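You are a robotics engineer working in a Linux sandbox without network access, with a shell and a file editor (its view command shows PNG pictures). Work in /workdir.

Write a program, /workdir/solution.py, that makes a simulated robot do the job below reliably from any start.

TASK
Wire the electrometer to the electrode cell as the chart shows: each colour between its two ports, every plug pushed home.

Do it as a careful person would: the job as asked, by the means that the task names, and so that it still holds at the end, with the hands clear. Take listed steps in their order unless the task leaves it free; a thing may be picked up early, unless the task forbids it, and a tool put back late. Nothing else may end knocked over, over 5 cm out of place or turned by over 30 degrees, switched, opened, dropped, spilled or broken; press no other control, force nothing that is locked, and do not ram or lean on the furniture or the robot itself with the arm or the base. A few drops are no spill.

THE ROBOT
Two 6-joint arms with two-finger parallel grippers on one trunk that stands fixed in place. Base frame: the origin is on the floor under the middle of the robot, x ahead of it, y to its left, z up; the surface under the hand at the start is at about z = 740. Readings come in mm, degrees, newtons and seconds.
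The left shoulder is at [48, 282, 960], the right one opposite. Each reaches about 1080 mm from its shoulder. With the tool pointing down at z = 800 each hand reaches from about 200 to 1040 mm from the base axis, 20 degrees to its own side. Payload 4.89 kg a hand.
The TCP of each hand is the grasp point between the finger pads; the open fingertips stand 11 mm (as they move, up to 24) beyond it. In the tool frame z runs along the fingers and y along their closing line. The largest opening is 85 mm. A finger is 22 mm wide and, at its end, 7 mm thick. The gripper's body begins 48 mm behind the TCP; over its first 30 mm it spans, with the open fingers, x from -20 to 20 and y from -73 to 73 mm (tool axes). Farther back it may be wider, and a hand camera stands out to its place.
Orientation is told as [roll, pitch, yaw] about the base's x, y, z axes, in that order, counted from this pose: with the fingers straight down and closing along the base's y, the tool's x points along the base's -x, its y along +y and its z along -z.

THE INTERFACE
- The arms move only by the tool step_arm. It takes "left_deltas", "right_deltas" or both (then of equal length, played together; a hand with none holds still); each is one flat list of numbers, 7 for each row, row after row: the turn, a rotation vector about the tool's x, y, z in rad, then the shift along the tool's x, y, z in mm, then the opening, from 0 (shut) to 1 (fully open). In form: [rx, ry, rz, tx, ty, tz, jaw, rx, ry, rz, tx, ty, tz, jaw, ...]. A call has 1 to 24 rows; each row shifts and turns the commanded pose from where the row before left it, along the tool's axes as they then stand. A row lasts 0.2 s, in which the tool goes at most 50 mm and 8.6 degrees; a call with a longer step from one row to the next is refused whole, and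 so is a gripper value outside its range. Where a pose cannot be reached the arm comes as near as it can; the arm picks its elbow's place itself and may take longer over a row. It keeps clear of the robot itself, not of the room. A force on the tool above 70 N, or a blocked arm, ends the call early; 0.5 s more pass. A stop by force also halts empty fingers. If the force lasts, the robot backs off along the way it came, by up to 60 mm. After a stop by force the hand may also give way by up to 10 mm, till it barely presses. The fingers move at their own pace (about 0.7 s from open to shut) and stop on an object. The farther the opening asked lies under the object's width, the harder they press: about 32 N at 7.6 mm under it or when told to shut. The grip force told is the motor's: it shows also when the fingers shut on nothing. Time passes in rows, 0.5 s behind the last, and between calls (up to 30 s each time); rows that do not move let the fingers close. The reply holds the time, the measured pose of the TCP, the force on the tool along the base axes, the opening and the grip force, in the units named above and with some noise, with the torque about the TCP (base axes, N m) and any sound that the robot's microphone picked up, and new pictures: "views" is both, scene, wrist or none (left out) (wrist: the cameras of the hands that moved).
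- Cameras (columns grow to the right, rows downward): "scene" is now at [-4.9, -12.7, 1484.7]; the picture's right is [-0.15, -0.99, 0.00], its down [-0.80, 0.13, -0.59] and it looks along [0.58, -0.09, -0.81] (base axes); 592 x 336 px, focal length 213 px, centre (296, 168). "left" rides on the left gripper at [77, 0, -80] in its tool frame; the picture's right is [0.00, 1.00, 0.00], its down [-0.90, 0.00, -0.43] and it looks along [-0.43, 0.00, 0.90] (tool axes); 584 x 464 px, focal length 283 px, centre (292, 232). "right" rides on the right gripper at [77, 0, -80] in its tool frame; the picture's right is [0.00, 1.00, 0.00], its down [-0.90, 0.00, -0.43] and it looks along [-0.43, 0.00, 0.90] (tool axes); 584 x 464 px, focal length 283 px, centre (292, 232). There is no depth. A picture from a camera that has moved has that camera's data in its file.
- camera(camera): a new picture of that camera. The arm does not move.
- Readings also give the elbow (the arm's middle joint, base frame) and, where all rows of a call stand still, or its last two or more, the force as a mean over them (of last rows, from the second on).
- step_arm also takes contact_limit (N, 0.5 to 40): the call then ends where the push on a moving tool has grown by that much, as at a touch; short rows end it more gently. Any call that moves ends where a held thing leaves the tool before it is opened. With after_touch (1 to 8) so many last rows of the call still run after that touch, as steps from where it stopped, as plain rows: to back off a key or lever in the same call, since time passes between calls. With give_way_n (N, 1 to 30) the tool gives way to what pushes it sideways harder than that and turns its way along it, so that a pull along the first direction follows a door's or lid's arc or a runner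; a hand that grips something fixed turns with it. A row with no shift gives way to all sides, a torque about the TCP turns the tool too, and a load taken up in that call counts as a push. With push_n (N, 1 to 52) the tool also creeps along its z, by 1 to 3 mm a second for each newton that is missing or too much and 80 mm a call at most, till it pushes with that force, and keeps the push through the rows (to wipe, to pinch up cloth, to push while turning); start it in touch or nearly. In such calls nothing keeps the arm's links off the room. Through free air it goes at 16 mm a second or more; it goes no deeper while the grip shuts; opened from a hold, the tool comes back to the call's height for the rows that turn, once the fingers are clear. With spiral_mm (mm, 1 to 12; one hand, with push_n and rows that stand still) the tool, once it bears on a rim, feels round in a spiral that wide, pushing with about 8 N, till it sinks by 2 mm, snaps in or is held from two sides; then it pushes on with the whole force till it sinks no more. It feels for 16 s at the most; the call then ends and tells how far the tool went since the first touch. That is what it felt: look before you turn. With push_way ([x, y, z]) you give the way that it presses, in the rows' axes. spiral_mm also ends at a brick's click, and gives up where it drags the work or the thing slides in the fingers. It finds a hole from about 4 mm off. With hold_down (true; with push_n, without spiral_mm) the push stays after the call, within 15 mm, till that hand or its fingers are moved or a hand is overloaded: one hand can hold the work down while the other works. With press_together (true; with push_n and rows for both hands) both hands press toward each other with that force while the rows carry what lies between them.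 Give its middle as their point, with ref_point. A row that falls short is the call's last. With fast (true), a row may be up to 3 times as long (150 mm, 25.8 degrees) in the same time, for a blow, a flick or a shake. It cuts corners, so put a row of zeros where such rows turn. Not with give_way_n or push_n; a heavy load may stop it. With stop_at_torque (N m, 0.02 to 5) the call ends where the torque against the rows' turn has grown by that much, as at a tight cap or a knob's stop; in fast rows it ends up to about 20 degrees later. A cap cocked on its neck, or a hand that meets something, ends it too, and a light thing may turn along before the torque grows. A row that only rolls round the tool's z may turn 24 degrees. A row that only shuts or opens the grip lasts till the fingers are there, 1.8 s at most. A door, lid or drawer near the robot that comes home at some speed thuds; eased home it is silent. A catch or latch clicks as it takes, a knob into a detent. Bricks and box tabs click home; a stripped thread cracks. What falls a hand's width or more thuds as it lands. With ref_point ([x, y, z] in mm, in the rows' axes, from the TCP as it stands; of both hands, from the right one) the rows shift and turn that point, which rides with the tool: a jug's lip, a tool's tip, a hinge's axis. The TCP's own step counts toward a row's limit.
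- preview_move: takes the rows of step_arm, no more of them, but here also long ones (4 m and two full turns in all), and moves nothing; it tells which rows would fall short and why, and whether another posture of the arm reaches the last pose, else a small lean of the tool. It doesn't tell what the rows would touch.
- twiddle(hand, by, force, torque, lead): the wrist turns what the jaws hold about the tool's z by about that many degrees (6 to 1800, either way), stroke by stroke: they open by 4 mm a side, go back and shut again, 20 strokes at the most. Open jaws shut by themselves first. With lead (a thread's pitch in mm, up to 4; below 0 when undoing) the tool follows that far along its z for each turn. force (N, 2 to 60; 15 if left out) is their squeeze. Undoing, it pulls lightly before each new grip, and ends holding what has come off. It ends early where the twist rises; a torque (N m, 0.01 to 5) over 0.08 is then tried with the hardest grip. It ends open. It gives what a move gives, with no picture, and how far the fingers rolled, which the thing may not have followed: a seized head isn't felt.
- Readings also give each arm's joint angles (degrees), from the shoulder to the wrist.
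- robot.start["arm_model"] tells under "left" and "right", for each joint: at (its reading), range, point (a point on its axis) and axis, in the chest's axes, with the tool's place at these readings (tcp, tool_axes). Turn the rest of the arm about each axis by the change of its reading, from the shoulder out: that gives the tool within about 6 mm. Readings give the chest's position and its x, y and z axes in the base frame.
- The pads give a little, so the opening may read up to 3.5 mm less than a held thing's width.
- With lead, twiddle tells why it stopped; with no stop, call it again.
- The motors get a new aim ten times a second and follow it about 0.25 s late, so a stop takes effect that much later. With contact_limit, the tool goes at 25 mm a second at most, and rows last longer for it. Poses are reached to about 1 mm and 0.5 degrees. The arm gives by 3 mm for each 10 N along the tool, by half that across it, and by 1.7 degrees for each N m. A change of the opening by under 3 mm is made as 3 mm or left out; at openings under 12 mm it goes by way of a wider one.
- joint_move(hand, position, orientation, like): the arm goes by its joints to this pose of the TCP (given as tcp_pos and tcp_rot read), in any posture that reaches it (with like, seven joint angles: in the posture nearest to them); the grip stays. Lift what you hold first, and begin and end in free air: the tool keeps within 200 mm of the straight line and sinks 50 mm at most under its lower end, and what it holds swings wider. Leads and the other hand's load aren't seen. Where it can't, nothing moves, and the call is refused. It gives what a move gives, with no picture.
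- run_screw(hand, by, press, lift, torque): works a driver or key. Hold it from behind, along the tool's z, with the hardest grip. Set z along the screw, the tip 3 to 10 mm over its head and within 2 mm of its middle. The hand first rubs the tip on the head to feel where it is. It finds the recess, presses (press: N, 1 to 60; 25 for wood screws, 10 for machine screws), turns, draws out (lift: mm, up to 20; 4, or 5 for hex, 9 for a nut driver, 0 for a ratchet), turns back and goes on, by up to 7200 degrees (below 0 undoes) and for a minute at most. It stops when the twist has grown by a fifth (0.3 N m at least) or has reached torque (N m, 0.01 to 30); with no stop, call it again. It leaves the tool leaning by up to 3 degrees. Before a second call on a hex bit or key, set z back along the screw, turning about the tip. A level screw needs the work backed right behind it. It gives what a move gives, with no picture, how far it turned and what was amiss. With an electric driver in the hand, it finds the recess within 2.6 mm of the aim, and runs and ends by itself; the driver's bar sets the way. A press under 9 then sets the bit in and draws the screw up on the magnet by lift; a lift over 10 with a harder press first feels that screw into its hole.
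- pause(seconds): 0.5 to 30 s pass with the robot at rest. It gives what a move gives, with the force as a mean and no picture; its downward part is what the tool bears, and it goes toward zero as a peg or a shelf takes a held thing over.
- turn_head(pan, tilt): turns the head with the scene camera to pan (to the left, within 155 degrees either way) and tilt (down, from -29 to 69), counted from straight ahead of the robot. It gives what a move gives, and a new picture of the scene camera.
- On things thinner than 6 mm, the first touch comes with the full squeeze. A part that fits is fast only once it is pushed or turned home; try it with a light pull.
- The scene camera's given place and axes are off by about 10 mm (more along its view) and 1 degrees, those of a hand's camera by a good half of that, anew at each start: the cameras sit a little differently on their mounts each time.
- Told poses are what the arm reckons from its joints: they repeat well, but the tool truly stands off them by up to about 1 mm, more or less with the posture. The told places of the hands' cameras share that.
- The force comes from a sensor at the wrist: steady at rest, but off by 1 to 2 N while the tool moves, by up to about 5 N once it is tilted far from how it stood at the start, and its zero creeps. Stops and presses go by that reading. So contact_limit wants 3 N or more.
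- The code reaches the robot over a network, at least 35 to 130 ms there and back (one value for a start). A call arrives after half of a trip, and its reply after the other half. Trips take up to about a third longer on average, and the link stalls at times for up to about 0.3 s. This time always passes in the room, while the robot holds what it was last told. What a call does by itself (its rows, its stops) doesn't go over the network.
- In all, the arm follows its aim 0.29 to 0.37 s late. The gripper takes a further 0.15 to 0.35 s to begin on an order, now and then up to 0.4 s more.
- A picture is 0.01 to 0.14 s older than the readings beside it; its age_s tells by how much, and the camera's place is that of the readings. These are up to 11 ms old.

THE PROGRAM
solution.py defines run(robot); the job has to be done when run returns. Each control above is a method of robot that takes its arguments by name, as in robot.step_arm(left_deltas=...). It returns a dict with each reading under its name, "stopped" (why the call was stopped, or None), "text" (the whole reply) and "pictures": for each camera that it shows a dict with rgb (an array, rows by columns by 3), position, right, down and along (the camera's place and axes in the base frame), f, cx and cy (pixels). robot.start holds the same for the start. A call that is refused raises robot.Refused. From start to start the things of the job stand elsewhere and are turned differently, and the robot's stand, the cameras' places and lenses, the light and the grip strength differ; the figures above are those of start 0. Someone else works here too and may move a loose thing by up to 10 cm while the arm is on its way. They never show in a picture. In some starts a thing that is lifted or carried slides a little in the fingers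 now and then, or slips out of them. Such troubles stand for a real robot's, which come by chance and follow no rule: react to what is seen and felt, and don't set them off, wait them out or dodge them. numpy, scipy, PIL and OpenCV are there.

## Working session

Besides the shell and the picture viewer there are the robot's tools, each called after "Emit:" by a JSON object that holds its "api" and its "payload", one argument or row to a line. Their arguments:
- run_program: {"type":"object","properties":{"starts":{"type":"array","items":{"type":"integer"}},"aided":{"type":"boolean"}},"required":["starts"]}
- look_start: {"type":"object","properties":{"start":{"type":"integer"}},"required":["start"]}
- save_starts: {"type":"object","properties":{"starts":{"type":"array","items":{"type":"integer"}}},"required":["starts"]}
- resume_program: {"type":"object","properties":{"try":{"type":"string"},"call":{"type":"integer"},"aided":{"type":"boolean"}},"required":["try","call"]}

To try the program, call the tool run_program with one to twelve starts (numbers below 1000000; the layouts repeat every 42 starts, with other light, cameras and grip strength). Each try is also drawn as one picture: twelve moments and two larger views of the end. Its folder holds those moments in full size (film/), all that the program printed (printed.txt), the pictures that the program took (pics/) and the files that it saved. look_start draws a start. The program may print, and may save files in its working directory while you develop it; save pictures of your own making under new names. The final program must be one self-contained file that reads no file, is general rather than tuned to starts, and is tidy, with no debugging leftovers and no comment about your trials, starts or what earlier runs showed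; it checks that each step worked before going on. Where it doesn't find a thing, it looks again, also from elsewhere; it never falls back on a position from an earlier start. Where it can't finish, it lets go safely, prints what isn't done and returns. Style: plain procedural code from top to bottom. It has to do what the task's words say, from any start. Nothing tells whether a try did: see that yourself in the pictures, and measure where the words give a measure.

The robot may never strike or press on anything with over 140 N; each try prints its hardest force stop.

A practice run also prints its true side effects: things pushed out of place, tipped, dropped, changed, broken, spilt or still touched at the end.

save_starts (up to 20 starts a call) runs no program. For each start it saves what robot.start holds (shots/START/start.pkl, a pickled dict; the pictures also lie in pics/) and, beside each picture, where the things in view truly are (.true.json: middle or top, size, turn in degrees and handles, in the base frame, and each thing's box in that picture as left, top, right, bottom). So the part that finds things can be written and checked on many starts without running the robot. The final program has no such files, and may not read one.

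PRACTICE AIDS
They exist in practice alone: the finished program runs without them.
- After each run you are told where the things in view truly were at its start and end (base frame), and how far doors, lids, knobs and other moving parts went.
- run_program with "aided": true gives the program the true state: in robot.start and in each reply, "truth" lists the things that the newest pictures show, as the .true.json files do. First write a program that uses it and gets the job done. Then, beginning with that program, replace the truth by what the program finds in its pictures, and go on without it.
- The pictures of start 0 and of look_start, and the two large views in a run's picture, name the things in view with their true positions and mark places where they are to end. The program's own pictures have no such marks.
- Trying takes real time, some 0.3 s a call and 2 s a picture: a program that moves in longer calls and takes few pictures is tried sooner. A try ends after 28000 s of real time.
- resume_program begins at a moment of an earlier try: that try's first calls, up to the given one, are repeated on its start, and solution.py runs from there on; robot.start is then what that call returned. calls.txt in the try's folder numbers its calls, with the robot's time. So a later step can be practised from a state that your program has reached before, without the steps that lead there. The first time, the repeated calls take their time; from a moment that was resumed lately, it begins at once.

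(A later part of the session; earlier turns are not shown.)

```bash
cd /workdir && cat seq.py && cat replay.py | head -60 && cat src/harness.py && head -5 runs/034_start1016/calls.txt && ls runs/034_start1016/pics | wc -l
```

```text
import sys,glob,cv2,numpy as np,json
# survey pairs of a try without a log: python3 seq.py RUN from to [scale]
run=sys.argv[1]; a,b=int(sys.argv[2]),int(sys.argv[3]); sc=float(sys.argv[4]) if len(sys.argv)>4 else 0.5
num=lambda f:int(f.split('/')[-1].split('_')[0])
fs=sorted(glob.glob(f'runs/{run}/pics/*_left.png'),key=num)
J={f:json.load(open(f[:-3]+'json')) for f in fs}
high=[f for f in fs if 1060<J[f]['position'][2]<1100 and J[f]['along'][2]<-0.93 and a<=num(f)<=b]
tiles=[]
for f,g in zip(high,high[1:]):
    if num(g)-num(f)!=1: continue
    pair=sorted((f,g),key=lambda h:-np.array(J[h]['position'])@np.array(J[h]['right']))
    ims=[cv2.rotate(cv2.imread(h),cv2.ROTATE_180) for h in pair]
    t=cv2.resize(np.hstack([ims[0][170:420,110:455],ims[1][170:420,130:470]]),None,fx=sc,fy=sc,interpolation=cv2.INTER_AREA)
    cv2.putText(t,str(num(g)),(4,t.shape[0]-6),0,0.5,(255,255,255),1); tiles.append(t)
n=max(1,1620//tiles[0].shape[1])
while len(tiles)%n: tiles.append(tiles[0]*0)
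cv2.imwrite('v/a.png',np.vstack([np.hstack(tiles[i:i+n]) for i in range(0,len(tiles),n)])); print(len(tiles))
import sys,pickle,cv2,numpy as np,importlib.util
spec=importlib.util.spec_from_file_location('sol','/workdir/solution.py'); S=importlib.util.module_from_spec(spec); spec.loader.exec_module(S)
class Done(Exception): pass
class Replay:
    class Refused(Exception): pass
    def __init__(self,run):
        L=pickle.load(open(f'/workdir/runs/{run}/log.pkl','rb'))
        self.start=self.full(L[0]['reply']); self.calls=[e for e in L if e['kind']=='call']; self.k=0; self.worst=0
    def full(self,r):
        r=dict(r); r.pop('truth',None)
        if r.get('pictures'): r['pictures']={k:{**v,'rgb':cv2.imdecode(v['rgb'],1)} for k,v in r['pictures'].items()}
        return r
    def __getattr__(self,name):
        def call(**kw):
            while self.k<len(self.calls) and self.calls[self.k]['name']=='camera' and name!='camera': self.k+=1
            if self.k>=len(self.calls): raise Done('one more call after the log: %s'%name)
            e=self.calls[self.k]; self.k+=1
            assert e['name']==name and set(e['args'])==set(kw),(self.k,e['args'].keys(),kw.keys())
            for a in kw:
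                if a.endswith('deltas'):
                    assert len(kw[a])==len(e['args'][a]),self.k
                    self.worst=max(self.worst,np.abs(np.array(kw[a])-e['args'][a]).max())
            return self.full(e['reply'])
        return call
for run in sys.argv[1:]:
    r=Replay(run)
    try: S.run(r)
    except Done as d: print(run,d,'| calls',r.k,'largest difference',r.worst)


# ======== development harness
import pickle, time, traceback
LOG=[]
def _short(v):
    if isinstance(v,SimpleNamespace):
        if hasattr(v,'colour'): return '%s@%s/%.0f'%(v.colour,v.place[:2].round().astype(int).tolist(),v.yaw)
        return 'grip(c%.0f t%.0f r%.0f)'%(v.cost,v.pose[4],v.pose[5])
    if isinstance(v,np.ndarray): return str(v.round(1).tolist())
    if isinstance(v,(tuple,list)): return '('+' '.join(_short(x) for x in v)+')'
    if isinstance(v,(float,np.floating)): return '%.2f'%v
    if callable(v): return v.__name__
    return str(v)
TXT=open('notes.txt','w')
def note(s,tag,**kw):
    if tag=='inhand': s.robot.camera(camera=s.hand)
    if tag=='step':
        kw['steps']=[_short(x) for x in sorted(kw['steps'],key=lambda x:x[0])[:12]]; kw['what']=_short(kw['what'])
        kw['loose']=[(p.colour,p.place.copy(),p.yaw,p.score) for p in s.loose]; kw['gaps']=dict(s.gaps); kw['failed']=list(s.tried); kw['setbacks']=list(s.setbacks); kw['wiring']=s.wiring
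    print(CALLS[0],'t%.0f'%s.reply['t'],tag,*['%s=%s'%(k,_short(v)) for k,v in kw.items() if k not in('steps','loose','failed','wiring','held','setbacks','gaps')],file=TXT,flush=True)
    LOG.append(dict(kind='note',tag=tag,call=CALLS[0],origin=s.origin.copy(),yaw=s.yaw,mount=s.mount.copy(),ports=getattr(s,'ports',None),pic=LAST[0],**kw))
CALLS=[0]; LAST=[None]
class Spy:
    def __init__(self,robot):
        self._r=robot; self.start=robot.start; self.Refused=robot.Refused
        LOG.append(dict(kind='start',reply=self._slim(robot.start)))
    def _slim(self,r):
        r=dict(r)
        if r.get('pictures'):
            r['pictures']={k:{**v,'rgb':cv2.imencode('.png',np.asarray(v['rgb']))[1]} for k,v in r['pictures'].items()}
            LAST[0]=len(LOG)
        return r
    def __getattr__(self,name):
        def call(**kw):
            r=getattr(self._r,name)(**kw); CALLS[0]+=1
            LOG.append(dict(kind='call',name=name,call=CALLS[0],args=kw,reply=self._slim(r)))
            return r
        return call
_run=run
def run(robot):
    t0=time.time()
    try:
        _run(Spy(robot))
    finally:
        pickle.dump(LOG,open('log.pkl','wb'))
        print('real %.0f cpu %.0f'%(time.time()-t0,time.process_time()))
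1 17.1 s step_arm
2 20.3 s step_arm
3 23.6 s step_arm
4 27.0 s step_arm
5 30.4 s step_arm
314
```

View /workdir/runs/034_start1016/film.png

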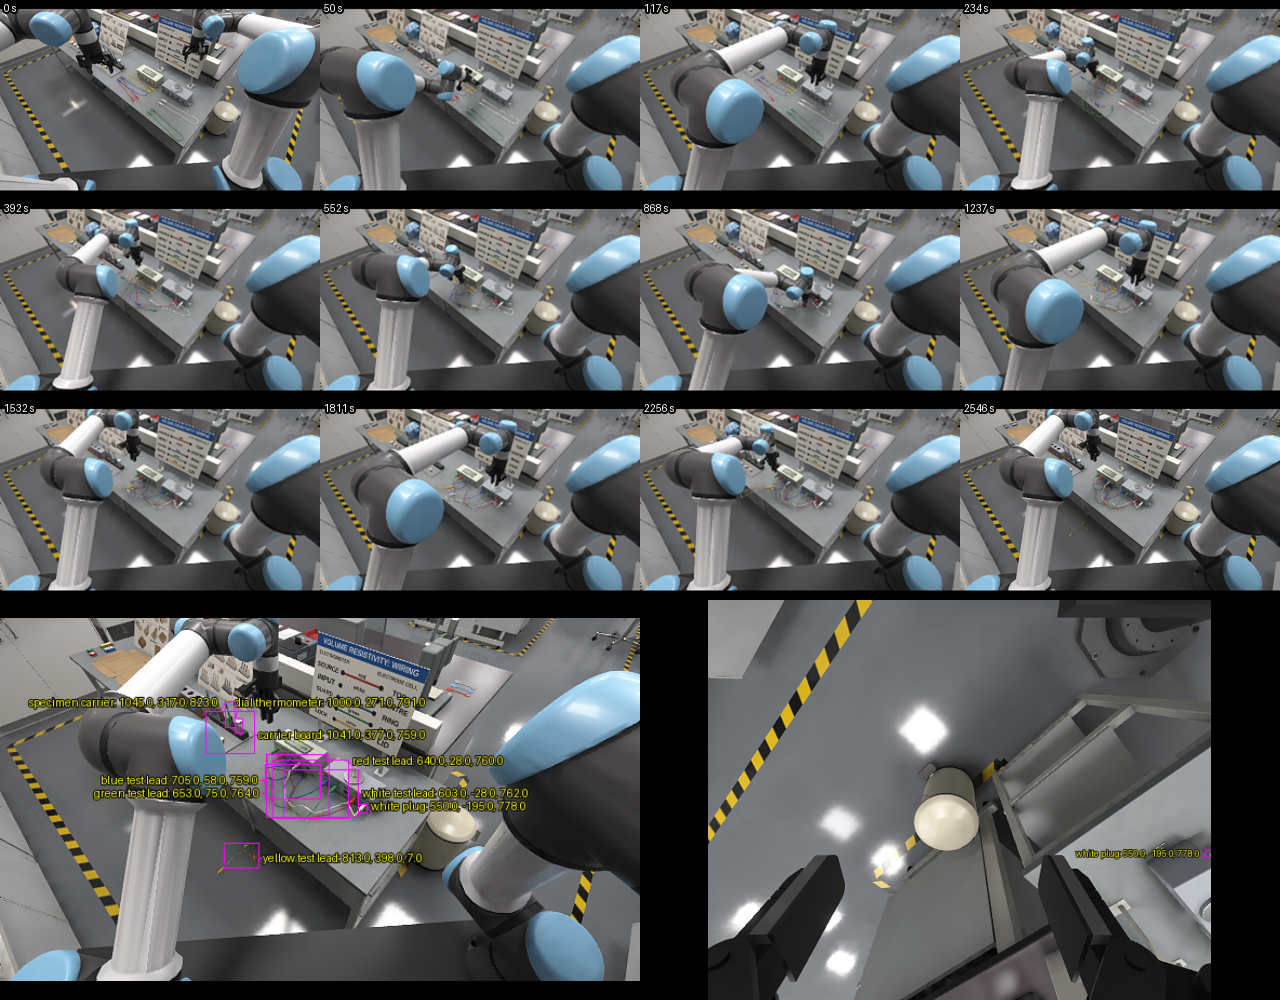

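View /workdir/runs/034_start1020/film.png

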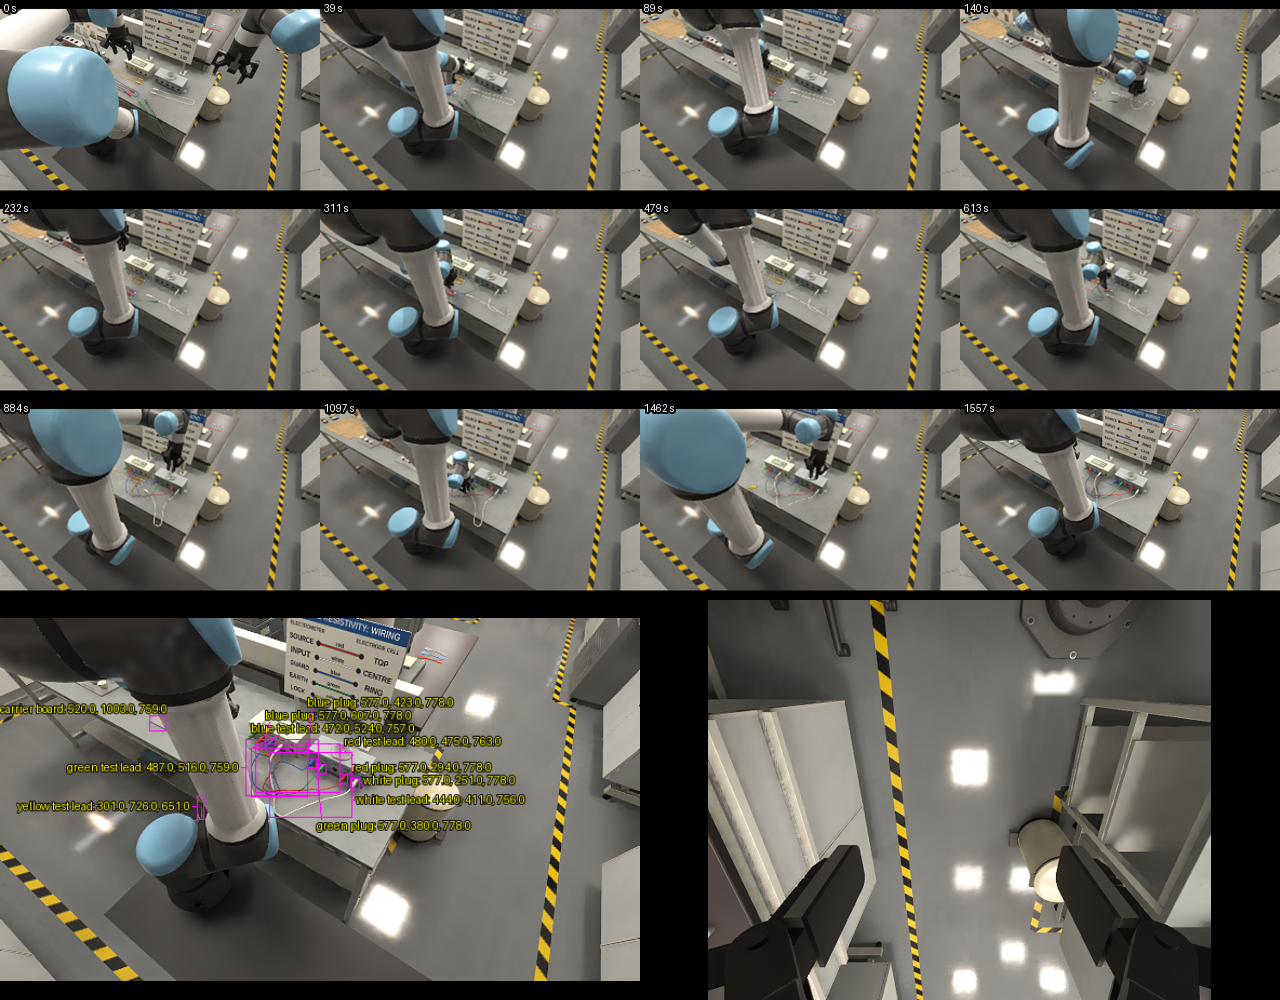

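```bash
cd /workdir && python3 seq.py 034_start1020 0 400 0.58 && cp v/a.png v/b.png && python3 seq.py 034_start1016 0 400 0.47; cat src/e_see.py
```

```text
16
25
# ---------------------------------------------------------------- seeing the leads

def cell(points):
    """Rows and columns of places in a map of the bench."""
    return np.moveaxis(np.asarray(points)[..., :2] - MAP_CORNER, -1, 0)


def sample(image, points):
    return map_coordinates(image, cell(points), order=1)


def along_plug(place, yaw, lengths, widths=(0.0,)):
    """A grid of points laid out along and across a heading."""
    lengths, widths = np.meshgrid(lengths, widths, indexing="ij")
    return place + lengths[..., None] * heading(yaw) + widths[..., None] * heading(yaw + 90)


def map_bench(view, height=PLUG_RADIUS):
    """How strongly each colour shows at each place of a level plane, in mm steps."""
    corner = np.r_[MAP_CORNER, height]
    x, y = np.mgrid[:MAP_SIZE[1], :MAP_SIZE[0]] + MAP_CORNER[:, None, None]
    depth = sum((value - eye) * along for value, eye, along in zip((x, y, height), view.eye, view.axes[:, 2]))
    shown = (flatten(view, np.float32(~view.hidden), corner, Y, X, MAP_SIZE) > 0.99) & (depth > 0)
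    seen = shown & (x < np.where((np.abs(y) > BOX_END + 30) | (np.abs(y) < 22), 25, 5))
    rgb = blur(flatten(view, view.rgb, corner, Y, X, MAP_SIZE), 0.6)
    on_top = seen & (x > BENCH_EDGE) & (x < -20) & (np.abs(y) < 400)
    bench = np.median(rgb[on_top][::7], axis=0) + 1 if on_top.any() else np.full(3, 128.0)
    shade, grey = chroma(rgb / bench), np.float32(rgb / bench).mean(axis=2)
    plain = np.float32(seen & (np.abs(shade) < 0.2) & (x > BENCH_EDGE + 8))
    filling = (cv2.blur(plain * grey.clip(0, 1.3), (61, 61)) + 1e-3) / (cv2.blur(plain, (61, 61)) + 1e-3)
    ground = np.uint8(100 * np.where(plain, grey, filling).clip(0.3, 2.5))
    ground = blur(np.float32(cv2.dilate(cv2.medianBlur(ground, 51), np.ones((11, 11)))), 4) / 100
    shade /= (ground + grey) / 2
    tints = {}
    for colour, (hue, strength) in HUES.items():
        turned = shade * np.exp(-1j * np.radians(hue))
        tints[colour] = (turned.real - 1.2 * np.abs(turned.imag)) / strength
    headroom = np.clip(0.7 * (255 / bench.mean() / ground - 1), 0.15, 0.45)
    tints["white"] = (grey / ground - 1.04 - 3 * (np.abs(shade) - 0.14).clip(0)) / headroom
    tints = {colour: np.float32(tint.clip(0, 1) * seen) for colour, tint in tints.items()}
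    return SimpleNamespace(eye=view.eye, height=height, seen=seen, tints=tints)


def onto(bench_map, points):
    """Where points in space show in a map."""
    eye = bench_map.eye
    return eye + (points - eye) * (bench_map.height - eye[2]) / (points[..., 2:] - eye[2])


def plug_outline(bench_map, place, yaw, points):
    """How far inside a plug's outline, as the map shows it, these points of the map lie."""
    angles = np.linspace(0, 2 * np.pi, 12, endpoint=False)[:, None]
    circle = np.cos(angles) * heading(yaw + 90) + np.sin(angles) * Z
    depths = []
    for part in ((BODY_END, PLUG_RADIUS), (-BODY_END, PLUG_RADIUS)), ((-BODY_END, 4.5), (RELIEF_END, 3.0)):
        rims = onto(bench_map, np.vstack([place + length * heading(yaw) + radius * circle for length, radius in part]))
        sides = ConvexHull(rims[:, :2]).equations
        depths.append(-(points[:, :2] @ sides[:, :2].T + sides[:, 2]).max(axis=1))
    return np.maximum(*depths)


def fit_plug(bench_map, colour, place, yaw, front=27.0):
    """The plug of this colour that lies near this place and yaw, with a score of how well it shows.

    Only its part behind the length front counts.
    """
    plug = SimpleNamespace(colour=colour, place=np.array(place, float), yaw=yaw, score=0.0, eye=bench_map.eye)
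    others = [tint for name, tint in bench_map.tints.items() if name != colour]

    def misses(pose):
        depth = plug_outline(bench_map, np.r_[pose[:2], place[2]], pose[2], points) + np.tanh(pose[3])
        lack = 0.5 + 0.5 * np.tanh(depth / 1.3) - shown
        return np.r_[lack * np.where(lack > 0, 1, 0.5), pose[3]]

    for _ in range(2):
        patch = along_plug(plug.place, plug.yaw, np.arange(-27.0, front), np.arange(-13.0, 14))
        points = onto(bench_map, patch).reshape(-1, 3)
        depth = plug_outline(bench_map, plug.place, plug.yaw, points)
        clear = sample(bench_map.seen, points) & (sum(sample(tint, points) for tint in others) < 0.4)
        if np.mean(clear[depth > 0]) < 0.5 or np.mean(sample(bench_map.seen, points)[depth > 0]) < 0.8:
            return plug
        points = points[clear & (depth > -4.5)]
        shown = sample(bench_map.tints[colour], points)
        fit = least_squares(misses, np.r_[plug.place[:2], plug.yaw, 0], x_scale=[1, 1, 3, 1], ftol=1e-3, max_nfev=12)
        plug.place, plug.yaw = np.r_[fit.x[:2], place[2]], wrap(fit.x[2])
    depth = plug_outline(bench_map, plug.place, plug.yaw, points)
    shaded = 1.2 if colour == "white" else 0.0
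    rim, around = (depth > 0.8 + shaded) & (depth < 3 + shaded), depth < -1.5
    plug.score = shown @ rim / max(rim.sum(), 1) - 0.6 * shown @ around / max(around.sum(), 1)
    return plug


def plug_stencil(yaw):
    """A filter that answers to a plug of this yaw seen from above."""
    x, y = np.mgrid[-34:35, -34:35]
    length = x * heading(yaw)[0] + y * heading(yaw)[1]
    width = np.abs(y * heading(yaw)[0] - x * heading(yaw)[1])
    radius = np.interp(length, [-33, -32, RELIEF_END, -BODY_END - 1, -BODY_END, BODY_END + 1, BODY_END + 2],
                       [-9, 2, 3, 4.5, PLUG_RADIUS, PLUG_RADIUS, -1])
    inside = np.clip(radius - width + 0.5, 0, 1)
    return np.float32((2 * inside - ((width < 10.5) & (length > -32) & (length < 27))) / inside.sum())


STENCILS = [plug_stencil(yaw) for yaw in range(0, 360, 10)]


def find_plugs(bench_map, colour, seated=()):
    """All that looks like a plug of this colour on the bench, apart from those seated at the given places."""
    tint, plugs = bench_map.tints[colour].copy(), []

    def erase(place, yaw):
        corners = onto(bench_map, along_plug(place, yaw, [RELIEF_END, BODY_END + 3], [-PLUG_RADIUS, PLUG_RADIUS]))
        cv2.fillConvexPoly(tint, np.int32(cell(corners.reshape(4, 3)[[0, 1, 3, 2]])[::-1].T.round()), 0)

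    for place in seated:
        erase(place, 0.0)
    for _ in range(5):
        _, peak, _, (column, row) = cv2.minMaxLoc(blur(tint, 4))
        if peak < 0.48:
            break
        patch = cv2.getRectSubPix(tint, (97, 97), (float(column), float(row)))
        answers = np.array([cv2.matchTemplate(patch, stencil, cv2.TM_CCORR) for stencil in STENCILS])
        turn, down, across = np.unravel_index(np.argmax(answers), answers.shape)
        place = np.r_[MAP_CORNER + (row + down - 14, column + across - 14), bench_map.height]
        plug = fit_plug(bench_map, colour, place, 10.0 * turn)
        if plug.score > 0.55 and answers.max() > 0.35 and plug.place[0] > BENCH_EDGE + 3:
            plugs.append(plug)
            erase(plug.place, plug.yaw)
        cv2.circle(tint, (column, row), 7, 0, -1)
    return plugs


def broad_parts(tint):
    """What is left of a tint without the things as thin as a cord."""
    return cv2.morphologyEx(tint, cv2.MORPH_OPEN, cv2.getStructuringElement(cv2.MORPH_ELLIPSE, (9, 9)))


def merge_maps(s, maps):
    """Set the colours and the clutter on the bench, each place from the nearest map that shows it."""
    x, y = np.mgrid[:MAP_SIZE[1], :MAP_SIZE[0]] + MAP_CORNER[:, None, None]
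    ranges = [np.where(m.seen, (x - m.eye[0]) ** 2 + (y - m.eye[1]) ** 2 + m.eye[2] ** 2, 1e9) for m in maps]
    nearest = np.argmin(ranges, axis=0)
    s.tints = {colour: np.choose(nearest, [m.tints[colour] for m in maps]) for colour in COLOURS}
    sheen = broad_parts(s.tints["white"])
    s.tints["white"] -= sheen * (sheen < 0.85)
    s.clutter = blur(np.max(list(s.tints.values()), axis=0), 0.8)
    s.lumps = broad_parts(s.clutter)


def seat(s, port):
    """The place of a plug that is home in this port."""
    return s.ports[port] - BODY_END * X


def seat_gap(s, bench_map, port):
    """How far the plug in this port stands out, or None if none shows; s.plain tells whether it shows plainly."""
    plug = fit_plug(bench_map, s.wiring[port], seat(s, port) - 3 * X, 0.0, front=2.0)
    gap, aside, _ = seat(s, port) + GAP_BIAS * X - plug.place
    note(s, "gap", port=port, gap=gap, aside=aside, score=plug.score, turn=plug.yaw)
    s.plain[port] = plug.score > 0.95
    shows = plug.score > (0.5 if port in s.gaps else 0.7)
    return gap if shows and abs(aside) < 4 and abs(plug.yaw) < 15 and gap < PIN_LENGTH - 3 else None


def look_down_on(s, place):
    """A picture from straight above a place."""
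    return look_from(s, [place[0] + 75, place[1], 150, 0, 0, 0])


def check_port(s, bench_map, port):
    """How far the plug in this port stands out, or None; what seems amiss in the map is looked at from close by."""
    gap = seat_gap(s, bench_map, port)
    if gap is not None and gap <= s.allowed[port]:
        if s.allowed[port] == HOME_GAP:
            s.allowed[port] = min(gap + CREEP, HOME_GAP)
    elif gap is not None or port in s.gaps:
        closer = map_bench(look_down_on(s, (-70, PORT_Y[port])), PORT_Z)
        gap = seat_gap(s, closer, port) if sample(closer.seen, [seat(s, port)])[0] else s.gaps.get(port)
    return gap


def survey(s, aside=0.0):
    """Look the bench over: set s.gaps for the plugs in ports, and s.loose, the plugs on the bench."""
    sides = sorted((175, -175), key=lambda y: abs(y - s.pose[1]))
    views = []
    for y in sides:
        views.append(look_from(s, [-58 - abs(aside), y + aside, 250, 0, -10, 0], GRIP_OPENING))
        note(s, "survey")
    raised = [map_bench(view, PORT_Z) for view in views]
    gaps = [check_port(s, min(raised, key=lambda m: abs(m.eye[1] - y)), port) for port, y in enumerate(PORT_Y)]
    s.gaps = {port: gap for port, gap in enumerate(gaps) if gap is not None}
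    s.maps = [map_bench(view) for view in views]
    merge_maps(s, s.maps)
    s.loose = []
    for colour in COLOURS:
        seated = [seat(s, port) - gap * X for port, gap in s.gaps.items() if s.wiring[port] == colour]
        if len(seated) == 2:
            continue
        sightings = [plug for bench_map in s.maps for plug in find_plugs(bench_map, colour, seated)]
        plugs = []
        for plug in sorted(sightings, key=lambda p: np.linalg.norm(p.place - p.eye) / 500 - min(p.score, 0.9)):
            if all(np.abs(spin(-other.yaw) @ (plug.place - other.place) / (25, 8, 1)).max() > 1 for other in plugs):
                plugs.append(plug)
        s.loose += plugs[:2 - len(seated)]


def look_closer(s):
    """Map the bench again from right above the loose plugs, where raised cords show in their true places."""
    for plug in s.loose[:4]:
        s.maps.append(map_bench(look_down_on(s, plug.place)))
        seen = fit_plug(s.maps[-1], plug.colour, plug.place, plug.yaw)
        if seen.score > 0.55:
            plug.place, plug.yaw = seen.place, seen.yaw
    merge_maps(s, s.maps)


def trace_cord(s, colour, place, yaw):
    """Places and headings at 5 mm steps along the cord that leaves a place toward this yaw."""
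    tint, turns, path, unseen = blur(s.tints[colour], 1.2), np.arange(-30.0, 31.0, 5.0), [], 0
    while unseen < 6 and len(path) < CORD_LENGTH / 5:
        shown = np.array([sample(tint, along_plug(place, yaw + turn, np.arange(3.0, 16, 2))).mean() for turn in turns])
        yaw += turns[np.argmax(shown - np.abs(turns) / 300)]
        place = place + 5 * heading(yaw)
        unseen = 0 if sample(tint, place[None])[0] > 0.2 else unseen + 1
        path.append((np.r_[place[:2], CORD_RADIUS], yaw))
    return path[:len(path) - unseen]
```

View /workdir/v/b.png

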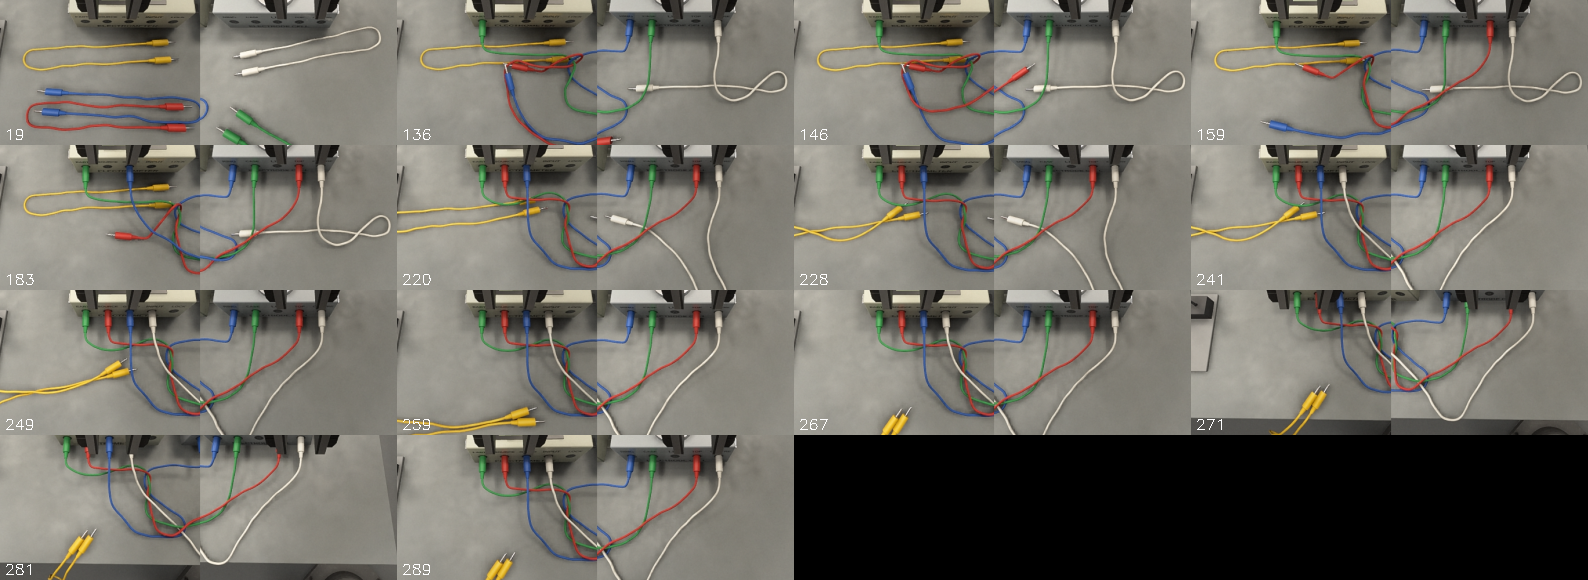

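View /workdir/v/a.png

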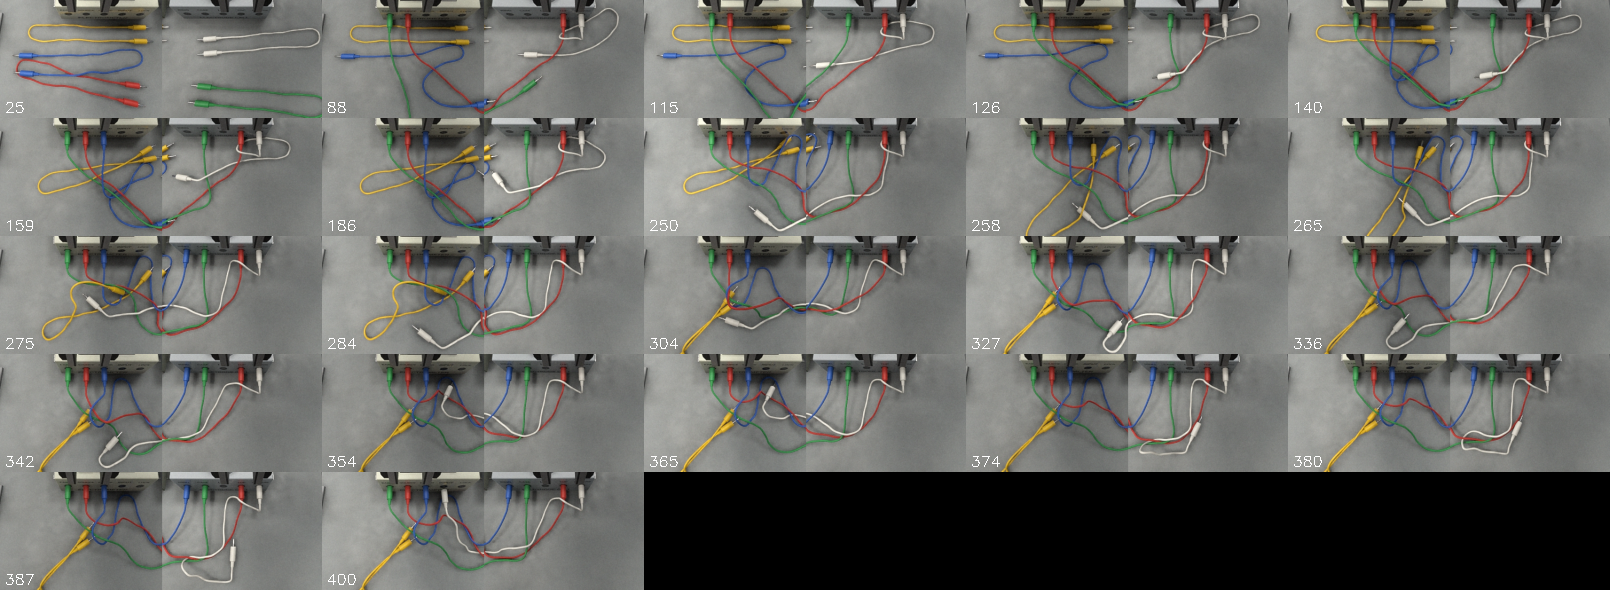

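```bash
cd /workdir && cat t35.py; cat mkexp.py; cat lg.py; cat pv2.py; cat src/c_find.py | sed -n 60,140p; cat runs/034_start1020/pics/267_left.json
```

```text
from off import *
run=sys.argv[1]; s,rest=prepare(run); a,b=int(sys.argv[2]),int(sys.argv[3])
out=[]
S.note=lambda s,tag,**k: out.append('%d:%.1f/%.1f/s%.2f'%(k['port'],k['gap'],k['aside'],k['score']))
tiles=[]
for f in rest:
    if a<=num(f)<=b:
        v=setview(s,f); m=S.map_bench(v,S.PORT_Z); out.clear()
        for p in range(10):
            if abs(S.PORT_Y[p]-v.eye[1])<150: S.seat_gap(s,m,p)
        print(num(f),s.pose.round(0),' '.join(o for o in out if float(o.split('s')[-1])>0.2))
        im=cv2.resize(cv2.rotate(bgr(v.rgb),cv2.ROTATE_180),None,fx=0.46,fy=0.46,interpolation=cv2.INTER_AREA)
        cv2.putText(im,str(num(f)),(4,200),0,0.5,(255,0,255),1); tiles.append(im)
while len(tiles)%6: tiles.append(tiles[0]*0)
cv2.imwrite('v/a.png',np.vstack([np.hstack(tiles[i:i+6]) for i in range(0,len(tiles),6)]))
from lg import *
run,call,body=sys.argv[1],int(sys.argv[2]),sys.argv[3]
L=load(run); n=[n for n in notes(L) if n['call']<=call][-1]; st=[m for m in notes(L,'step') if m['call']<=call]
h=[m for m in notes(L,'inhand') if m['call']<=call]
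base=''.join(open(f).read() for f in sorted(glob.glob('src/[a-g]_*.py')))+open('src/z_run.py').read()
pre='''
def restore(robot):
    robot.start.setdefault("arm_model",%r); robot.start.setdefault("chest position",%r)
    s=SimpleNamespace(robot=robot,reply=robot.start,mount=np.array(%r),heard=[],wiring=%r,gaps=%r,loose=[],tried=[],setbacks=[0]*10,allowed={k:HOME_GAP for k in range(10)},pushes={k:0 for k in range(10)},plain={},
        origin=np.array(%r),yaw=%r,ports=np.array(%r))
    take_hand(s,"left")
'''%(L[0]['reply']['arm_model'],list(L[0]['reply']['chest position']),n['mount'].tolist(),st[-1]['wiring'],{k:float(v) for k,v in st[-1]['gaps'].items()},n['origin'].tolist(),float(n['yaw']),n['ports'].tolist())
if h: pre+='    s.held=SimpleNamespace(offset=np.array(%r),tilt=%r); s.port=%d\n'%(h[-1]['held']['offset'].tolist(),float(h[-1]['held']['tilt']),h[-1]['port'])
pre+='    return s\n'
open('solution.py','w').write(base+pre+open(body).read()+open('src/harness.py').read())
import pickle, cv2, glob, numpy as np, importlib, sys
from types import SimpleNamespace as NS
from mont import mont
import solution as S
def load(run):
    return pickle.load(open(glob.glob(f'/workdir/runs/{run}')[0]+'/log.pkl','rb'))
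def pic(L,i,cam='left'):
    p=dict(L[i]['reply']['pictures'][cam]); p['rgb']=cv2.imdecode(p['rgb'],1); return p
def state(n): return NS(origin=n['origin'],yaw=n['yaw'],mount=n['mount'],ports=n['ports'],hand='left')
def view(L,n,i=None):
    i=n['pic'] if i is None else i
    s=state(n); v=S.make_view(s,pic(L,i),n['mount'])
    while 'left_tcp_pos' not in L[i].get('reply',{}): i-=1
    s.reply=L[i]['reply']; v.hidden=S.finger_mask(s,v); return v
def notes(L,tag=None): return [e for e in L if e['kind']=='note' and (tag is None or e['tag']==tag)]
def bgr(im):
    im=np.clip(im,0,255).astype('u1')
    return np.ascontiguousarray(im[...,::-1]) if im.ndim==3 else cv2.cvtColor(im,cv2.COLOR_GRAY2BGR)
def truths(L,n):
    T={}
    for e in L:
        if e is n: break
        for t in (e.get('reply') or {}).get('truth') or []:
            if 'plug' in t['name']: T[(t['name'].split()[0],tuple(t['centre']))]=S.spin(-n['yaw'])@(np.array(t['centre'])-n['origin'])
    return [(k[0],v) for k,v in T.items()]
from lg import *
L=load(sys.argv[1]); lo,hi=(int(sys.argv[2]),int(sys.argv[3])) if len(sys.argv)>3 else (0,9999)
ims=[]
for i,e in enumerate(L):
    if e['kind']=='call' and lo<=e['call']<=hi and (e['reply'].get('pictures') or {}).get('left'):
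        im=cv2.rotate(bgr(pic(L,i)['rgb']),cv2.ROTATE_180)
        im=cv2.resize(im[40:460,82:502],None,fx=0.76,fy=0.76,interpolation=cv2.INTER_CUBIC)
        cv2.putText(im,str(e['call']),(4,20),0,0.6,(255,0,255),2); ims.append(im)
mont(ims,'v/a.png',5,1)
    spots = np.array([spot for k, spot in enumerate(spots) if np.abs(spots[:k] - spot).min(initial=np.inf) > 6])
    best = 0, np.zeros(3), 0.0
    for (a, b), (i, j) in product(permutations(spots, 2), combinations(range(10), 2)):
        scale = (a - b) / (1j * (PORT_Y[i] - PORT_Y[j]))
        if j - i < 3 or abs(abs(scale) - 1) > 0.08 or abs(np.angle(scale)) > 0.35:
            continue
        middle = a - scale * 1j * PORT_Y[i]
        gaps = np.abs(middle + scale * 1j * PORT_Y[:, None] - spots).min(axis=1)
        count = np.sum(np.where(gaps < 4, 1 - gaps / 40, 0))
        if count > best[0]:
            best = count, np.array([middle.real, middle.imag, 0.0]), np.degrees(np.angle(scale))
    return best


def find_bench(s):
    """Set the bench frame from the first pictures, and confirm it with a closer look."""
    pictures = list(s.robot.start["pictures"].values())
    pan, tilt = s.robot.start["head pan, tilt"]
    for turn in (0, -25, 25):
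        if turn:
            pictures = [s.robot.turn_head(pan=pan + turn, tilt=tilt)["pictures"]["scene"], s.picture]
        for x, y, yaw in guess_bench(pictures):
            s.origin, s.yaw = np.array([x, y, BENCH_HEIGHT]), yaw
            choose_hand(s)
            for pose in ([-150, 0, 260, 0, 18, 0], [-190, 40, 260, 0, 20, 0]):
                count, shift, twist = match_rows(look_from(s, pose, FULL_OPENING))
                if count > 7.2:
                    set_frame(s, shift, twist)
                    return
    raise Stuck("the ports were not found")


def port_places(boxes):
    """The ten ports, from the place and yaw of the middle port of each box."""
    return np.array([box[:3] - k * PITCH * heading(box[3] + 90) for box in boxes.reshape(2, 4) for k in range(-2, 3)])


def calibrate(s):
    """Fit the camera's mount and the places of the ports to pictures of the ports from many sides."""
    poses = [[-85, 135, 150, 0, 22, 0], [-50, 135, 100, 0, 10, 0], [-95, 30, 150, 40, 15, 0],
             [-95, -30, 150, -40, 15, 0], [-50, -135, 100, 0, 10, 0], [-85, -135, 150, 0, 22, 0],
             [-60, 0, 150, 0, 42, 0]]
    spare = [[-100, 80, 130, 20, 25, 0], [-100, -80, 130, -20, 25, 0], [-120, 0, 200, 0, 25, 0]]
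    boxes = np.array([0, PORT_Y[2], PORT_Z, 0, 0, PORT_Y[7], PORT_Z, 0])
    sightings = []

    def misses(unknown):
        ports = port_places(unknown[6:])
        errors = [(project(make_view(s, picture, unknown[:6]), ports[seen]) - pixels).ravel()
                  for picture, seen, pixels in sightings]
        return np.concatenate(errors + [unknown[:3] / 30, unknown[3:6] / 0.05, (unknown[6:] - boxes) / 100])

    for number, pose in enumerate([None] + poses + spare):
        if pose is not None:
            look_from(s, pose)
        view = make_view(s, s.picture, s.mount)
        discs = panel_discs(view)
        gaps = np.linalg.norm(project(view, port_places(boxes))[:, None] - project(view, discs), axis=2)
        scale = view.f / np.linalg.norm(port_places(boxes) - view.eye, axis=1)
        seen = np.nonzero(gaps.min(axis=1, initial=1e3) < 14 * scale)[0]
        if len(seen) >= 2:
            sightings.append((s.picture, seen, project(view, discs)[gaps.argmin(axis=1)[seen]]))
        if not sightings:
            continue
        fit = least_squares(misses, np.r_[s.mount, boxes], loss="soft_l1", f_scale=0.3, x_scale="jac")
        s.mount, boxes = fit.x[:6], fit.x[6:]
        if number >= len(poses) and len(sightings) >= len(poses) and np.percentile(np.abs(fit.fun), 80) < 1:
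            break
    else:
        raise Stuck("the camera could not be calibrated on the ports")
    ports = port_places(boxes)
    shift = ports.mean(axis=0) - PORT_Z * Z
    turn = np.degrees(np.arctan2(ports[9, 0] - ports[0, 0], ports[0, 1] - ports[9, 1]))
    set_frame(s, shift, turn)
    s.ports = (ports - shift) @ spin(turn)


{"position": [470.8, 294.3, 1082.1], "right": [0.0022, 1.0, -0.0048], "down": [0.9635, -0.0007, 0.2679], "along": [0.2679, -0.0052, -0.9635], "f": 283.1, "cx": 292.0, "cy": 232.0, "age_s": 0.114}
```

```bash
cd /workdir && cat > t38.py <<'E'
import sys,glob,cv2,numpy as np,json
run=sys.argv[1]; ns=[int(x) for x in sys.argv[2:]]
ims=[]
for n in ns:
    im=cv2.rotate(cv2.imread(f'runs/{run}/pics/{n:03d}_left.png'),cv2.ROTATE_180)
    cv2.putText(im,str(n),(4,20),0,0.7,(255,255,255),2); ims.append(im)
while len(ims)%3: ims.append(ims[0]*0)
cv2.imwrite('v/a.png',cv2.resize(np.vstack([np.hstack(ims[i:i+3]) for i in range(0,len(ims),3)]),None,fx=0.9,fy=0.9,interpolation=cv2.INTER_AREA))
E
ls runs/034_start1020/pics/*_left.png | sed 's/.*\///; s/_left.png//' | tr '\n' ' '; echo; ls runs/034_start1016/pics/*_left.png | sed 's/.*\///; s/_left.png//' | tr '\n' ' '
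```

```text
000 003 004 005 007 008 010 011 012 014 015 016 018 019 021 034 036 038 050 052 054 062 064 066 078 080 081 088 090 091 120 122 123 135 136 138 145 146 147 158 159 161 168 170 171 182 183 185 194 196 197 202 204 205 210 212 213 219 220 221 227 228 229 240 241 242 248 249 250 251 252 258 259 260 266 267 268 269 270 271 273 274 275 276 277 278 279 280 281 283 284 285 286 287 288 289 290 292 
000 009 010 011 013 014 016 017 018 020 021 022 024 025 027 040 042 044 055 057 059 071 073 075 087 088 090 097 099 100 102 114 115 117 125 126 128 139 140 142 148 150 151 152 158 159 161 162 168 170 171 172 174 175 176 178 179 185 186 187 209 211 212 217 219 220 226 228 229 240 242 243 249 250 252 257 258 260 264 265 266 274 275 276 283 284 285 293 295 296 297 303 304 305 326 327 328 335 336 337 341 342 344 353 354 355 356 357 364 365 366 373 374 375 379 380 381 386 387 388 399 400 401 402 408 409 410 412 413 418 419 420 421 422 423 424 425 427 428 433 434 435 436 437 438 439 440 441 442 443 444 446 447 448 449 
```

```bash
cd /workdir && cat off.py && python3 t38.py 034_start1020 251 259 269 && cp v/a.png v/b.png && python3 t38.py 034_start1016 402 409 412 419 421 423
```

```text
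from lg import *
import json,time
num=lambda f:int(f.split('/')[-1].split('_')[0])
def loadpic(f):
    p=json.load(open(f[:-3]+'json')); p={k:(np.array(v) if isinstance(v,list) else v) for k,v in p.items()}
    p['rgb']=cv2.imread(f)[...,::-1].copy(); return p
def setview(s,f,width=21):
    p=loadpic(f); s.picture=p; s.view=S.make_view(s,p,s.mount)
    cam=np.column_stack([p['right'],p['down'],p['along']]); a=np.arcsin(0.4335)
    ct=np.array([[0,-np.cos(a),-np.sin(a)],[1,0,0],[0,-np.sin(a),np.cos(a)]])
    ax=cam@ct.T; place=p['position']-ax@np.array([77,0,-80.])
    r,pi,y=S.Rotation.from_matrix(ax@S.TOOL_DOWN).as_euler('xyz',degrees=True)
    s.reply={'left_tcp_pos':place,'left_tcp_rot':[r,pi,y],'left_grip_width':width,'t':0}
    s.view.hidden=S.finger_mask(s,s.view); s.pose=np.zeros(6); s.pose=S.hand_pose(s); return s.view
def prepare(run):
    fs=sorted(glob.glob(f'runs/{run}/pics/*_left.png'),key=num); fs=[f for f in fs if num(f)>0]
    st={c:loadpic(glob.glob(f'runs/{run}/pics/000_{c}.png')[0]) for c in ('scene','left','right') if glob.glob(f'runs/{run}/pics/000_{c}.png')}
    s=NS(mount=np.zeros(6),hand='left',gaps={},loose=[],tried=[],allowed={},pushes={},setbacks=[0]*10)
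    it=iter(fs)
    S.look_from=lambda s,pose,opening=None,wary=False: setview(s,next(it),85)
    S.choose_hand=lambda s:setattr(s,'pose',np.zeros(6)); S.note=lambda *a,**k:None
    s.robot=NS(start={'pictures':st,'head pan, tilt':(0,0)})
    S.find_bench(s); S.calibrate(s); S.read_chart(s)
    return s,list(it)
if __name__=='__main__':
    for run in sys.argv[1:]:
        s,rest=prepare(run)
        print(run,s.origin.round(1),round(s.yaw,2),'mount',s.mount[:3].round(1),np.degrees(s.mount[3:]).round(2),'next',num(rest[0]),'ports',s.ports[[0,4,5,9]].round(1).tolist())
```

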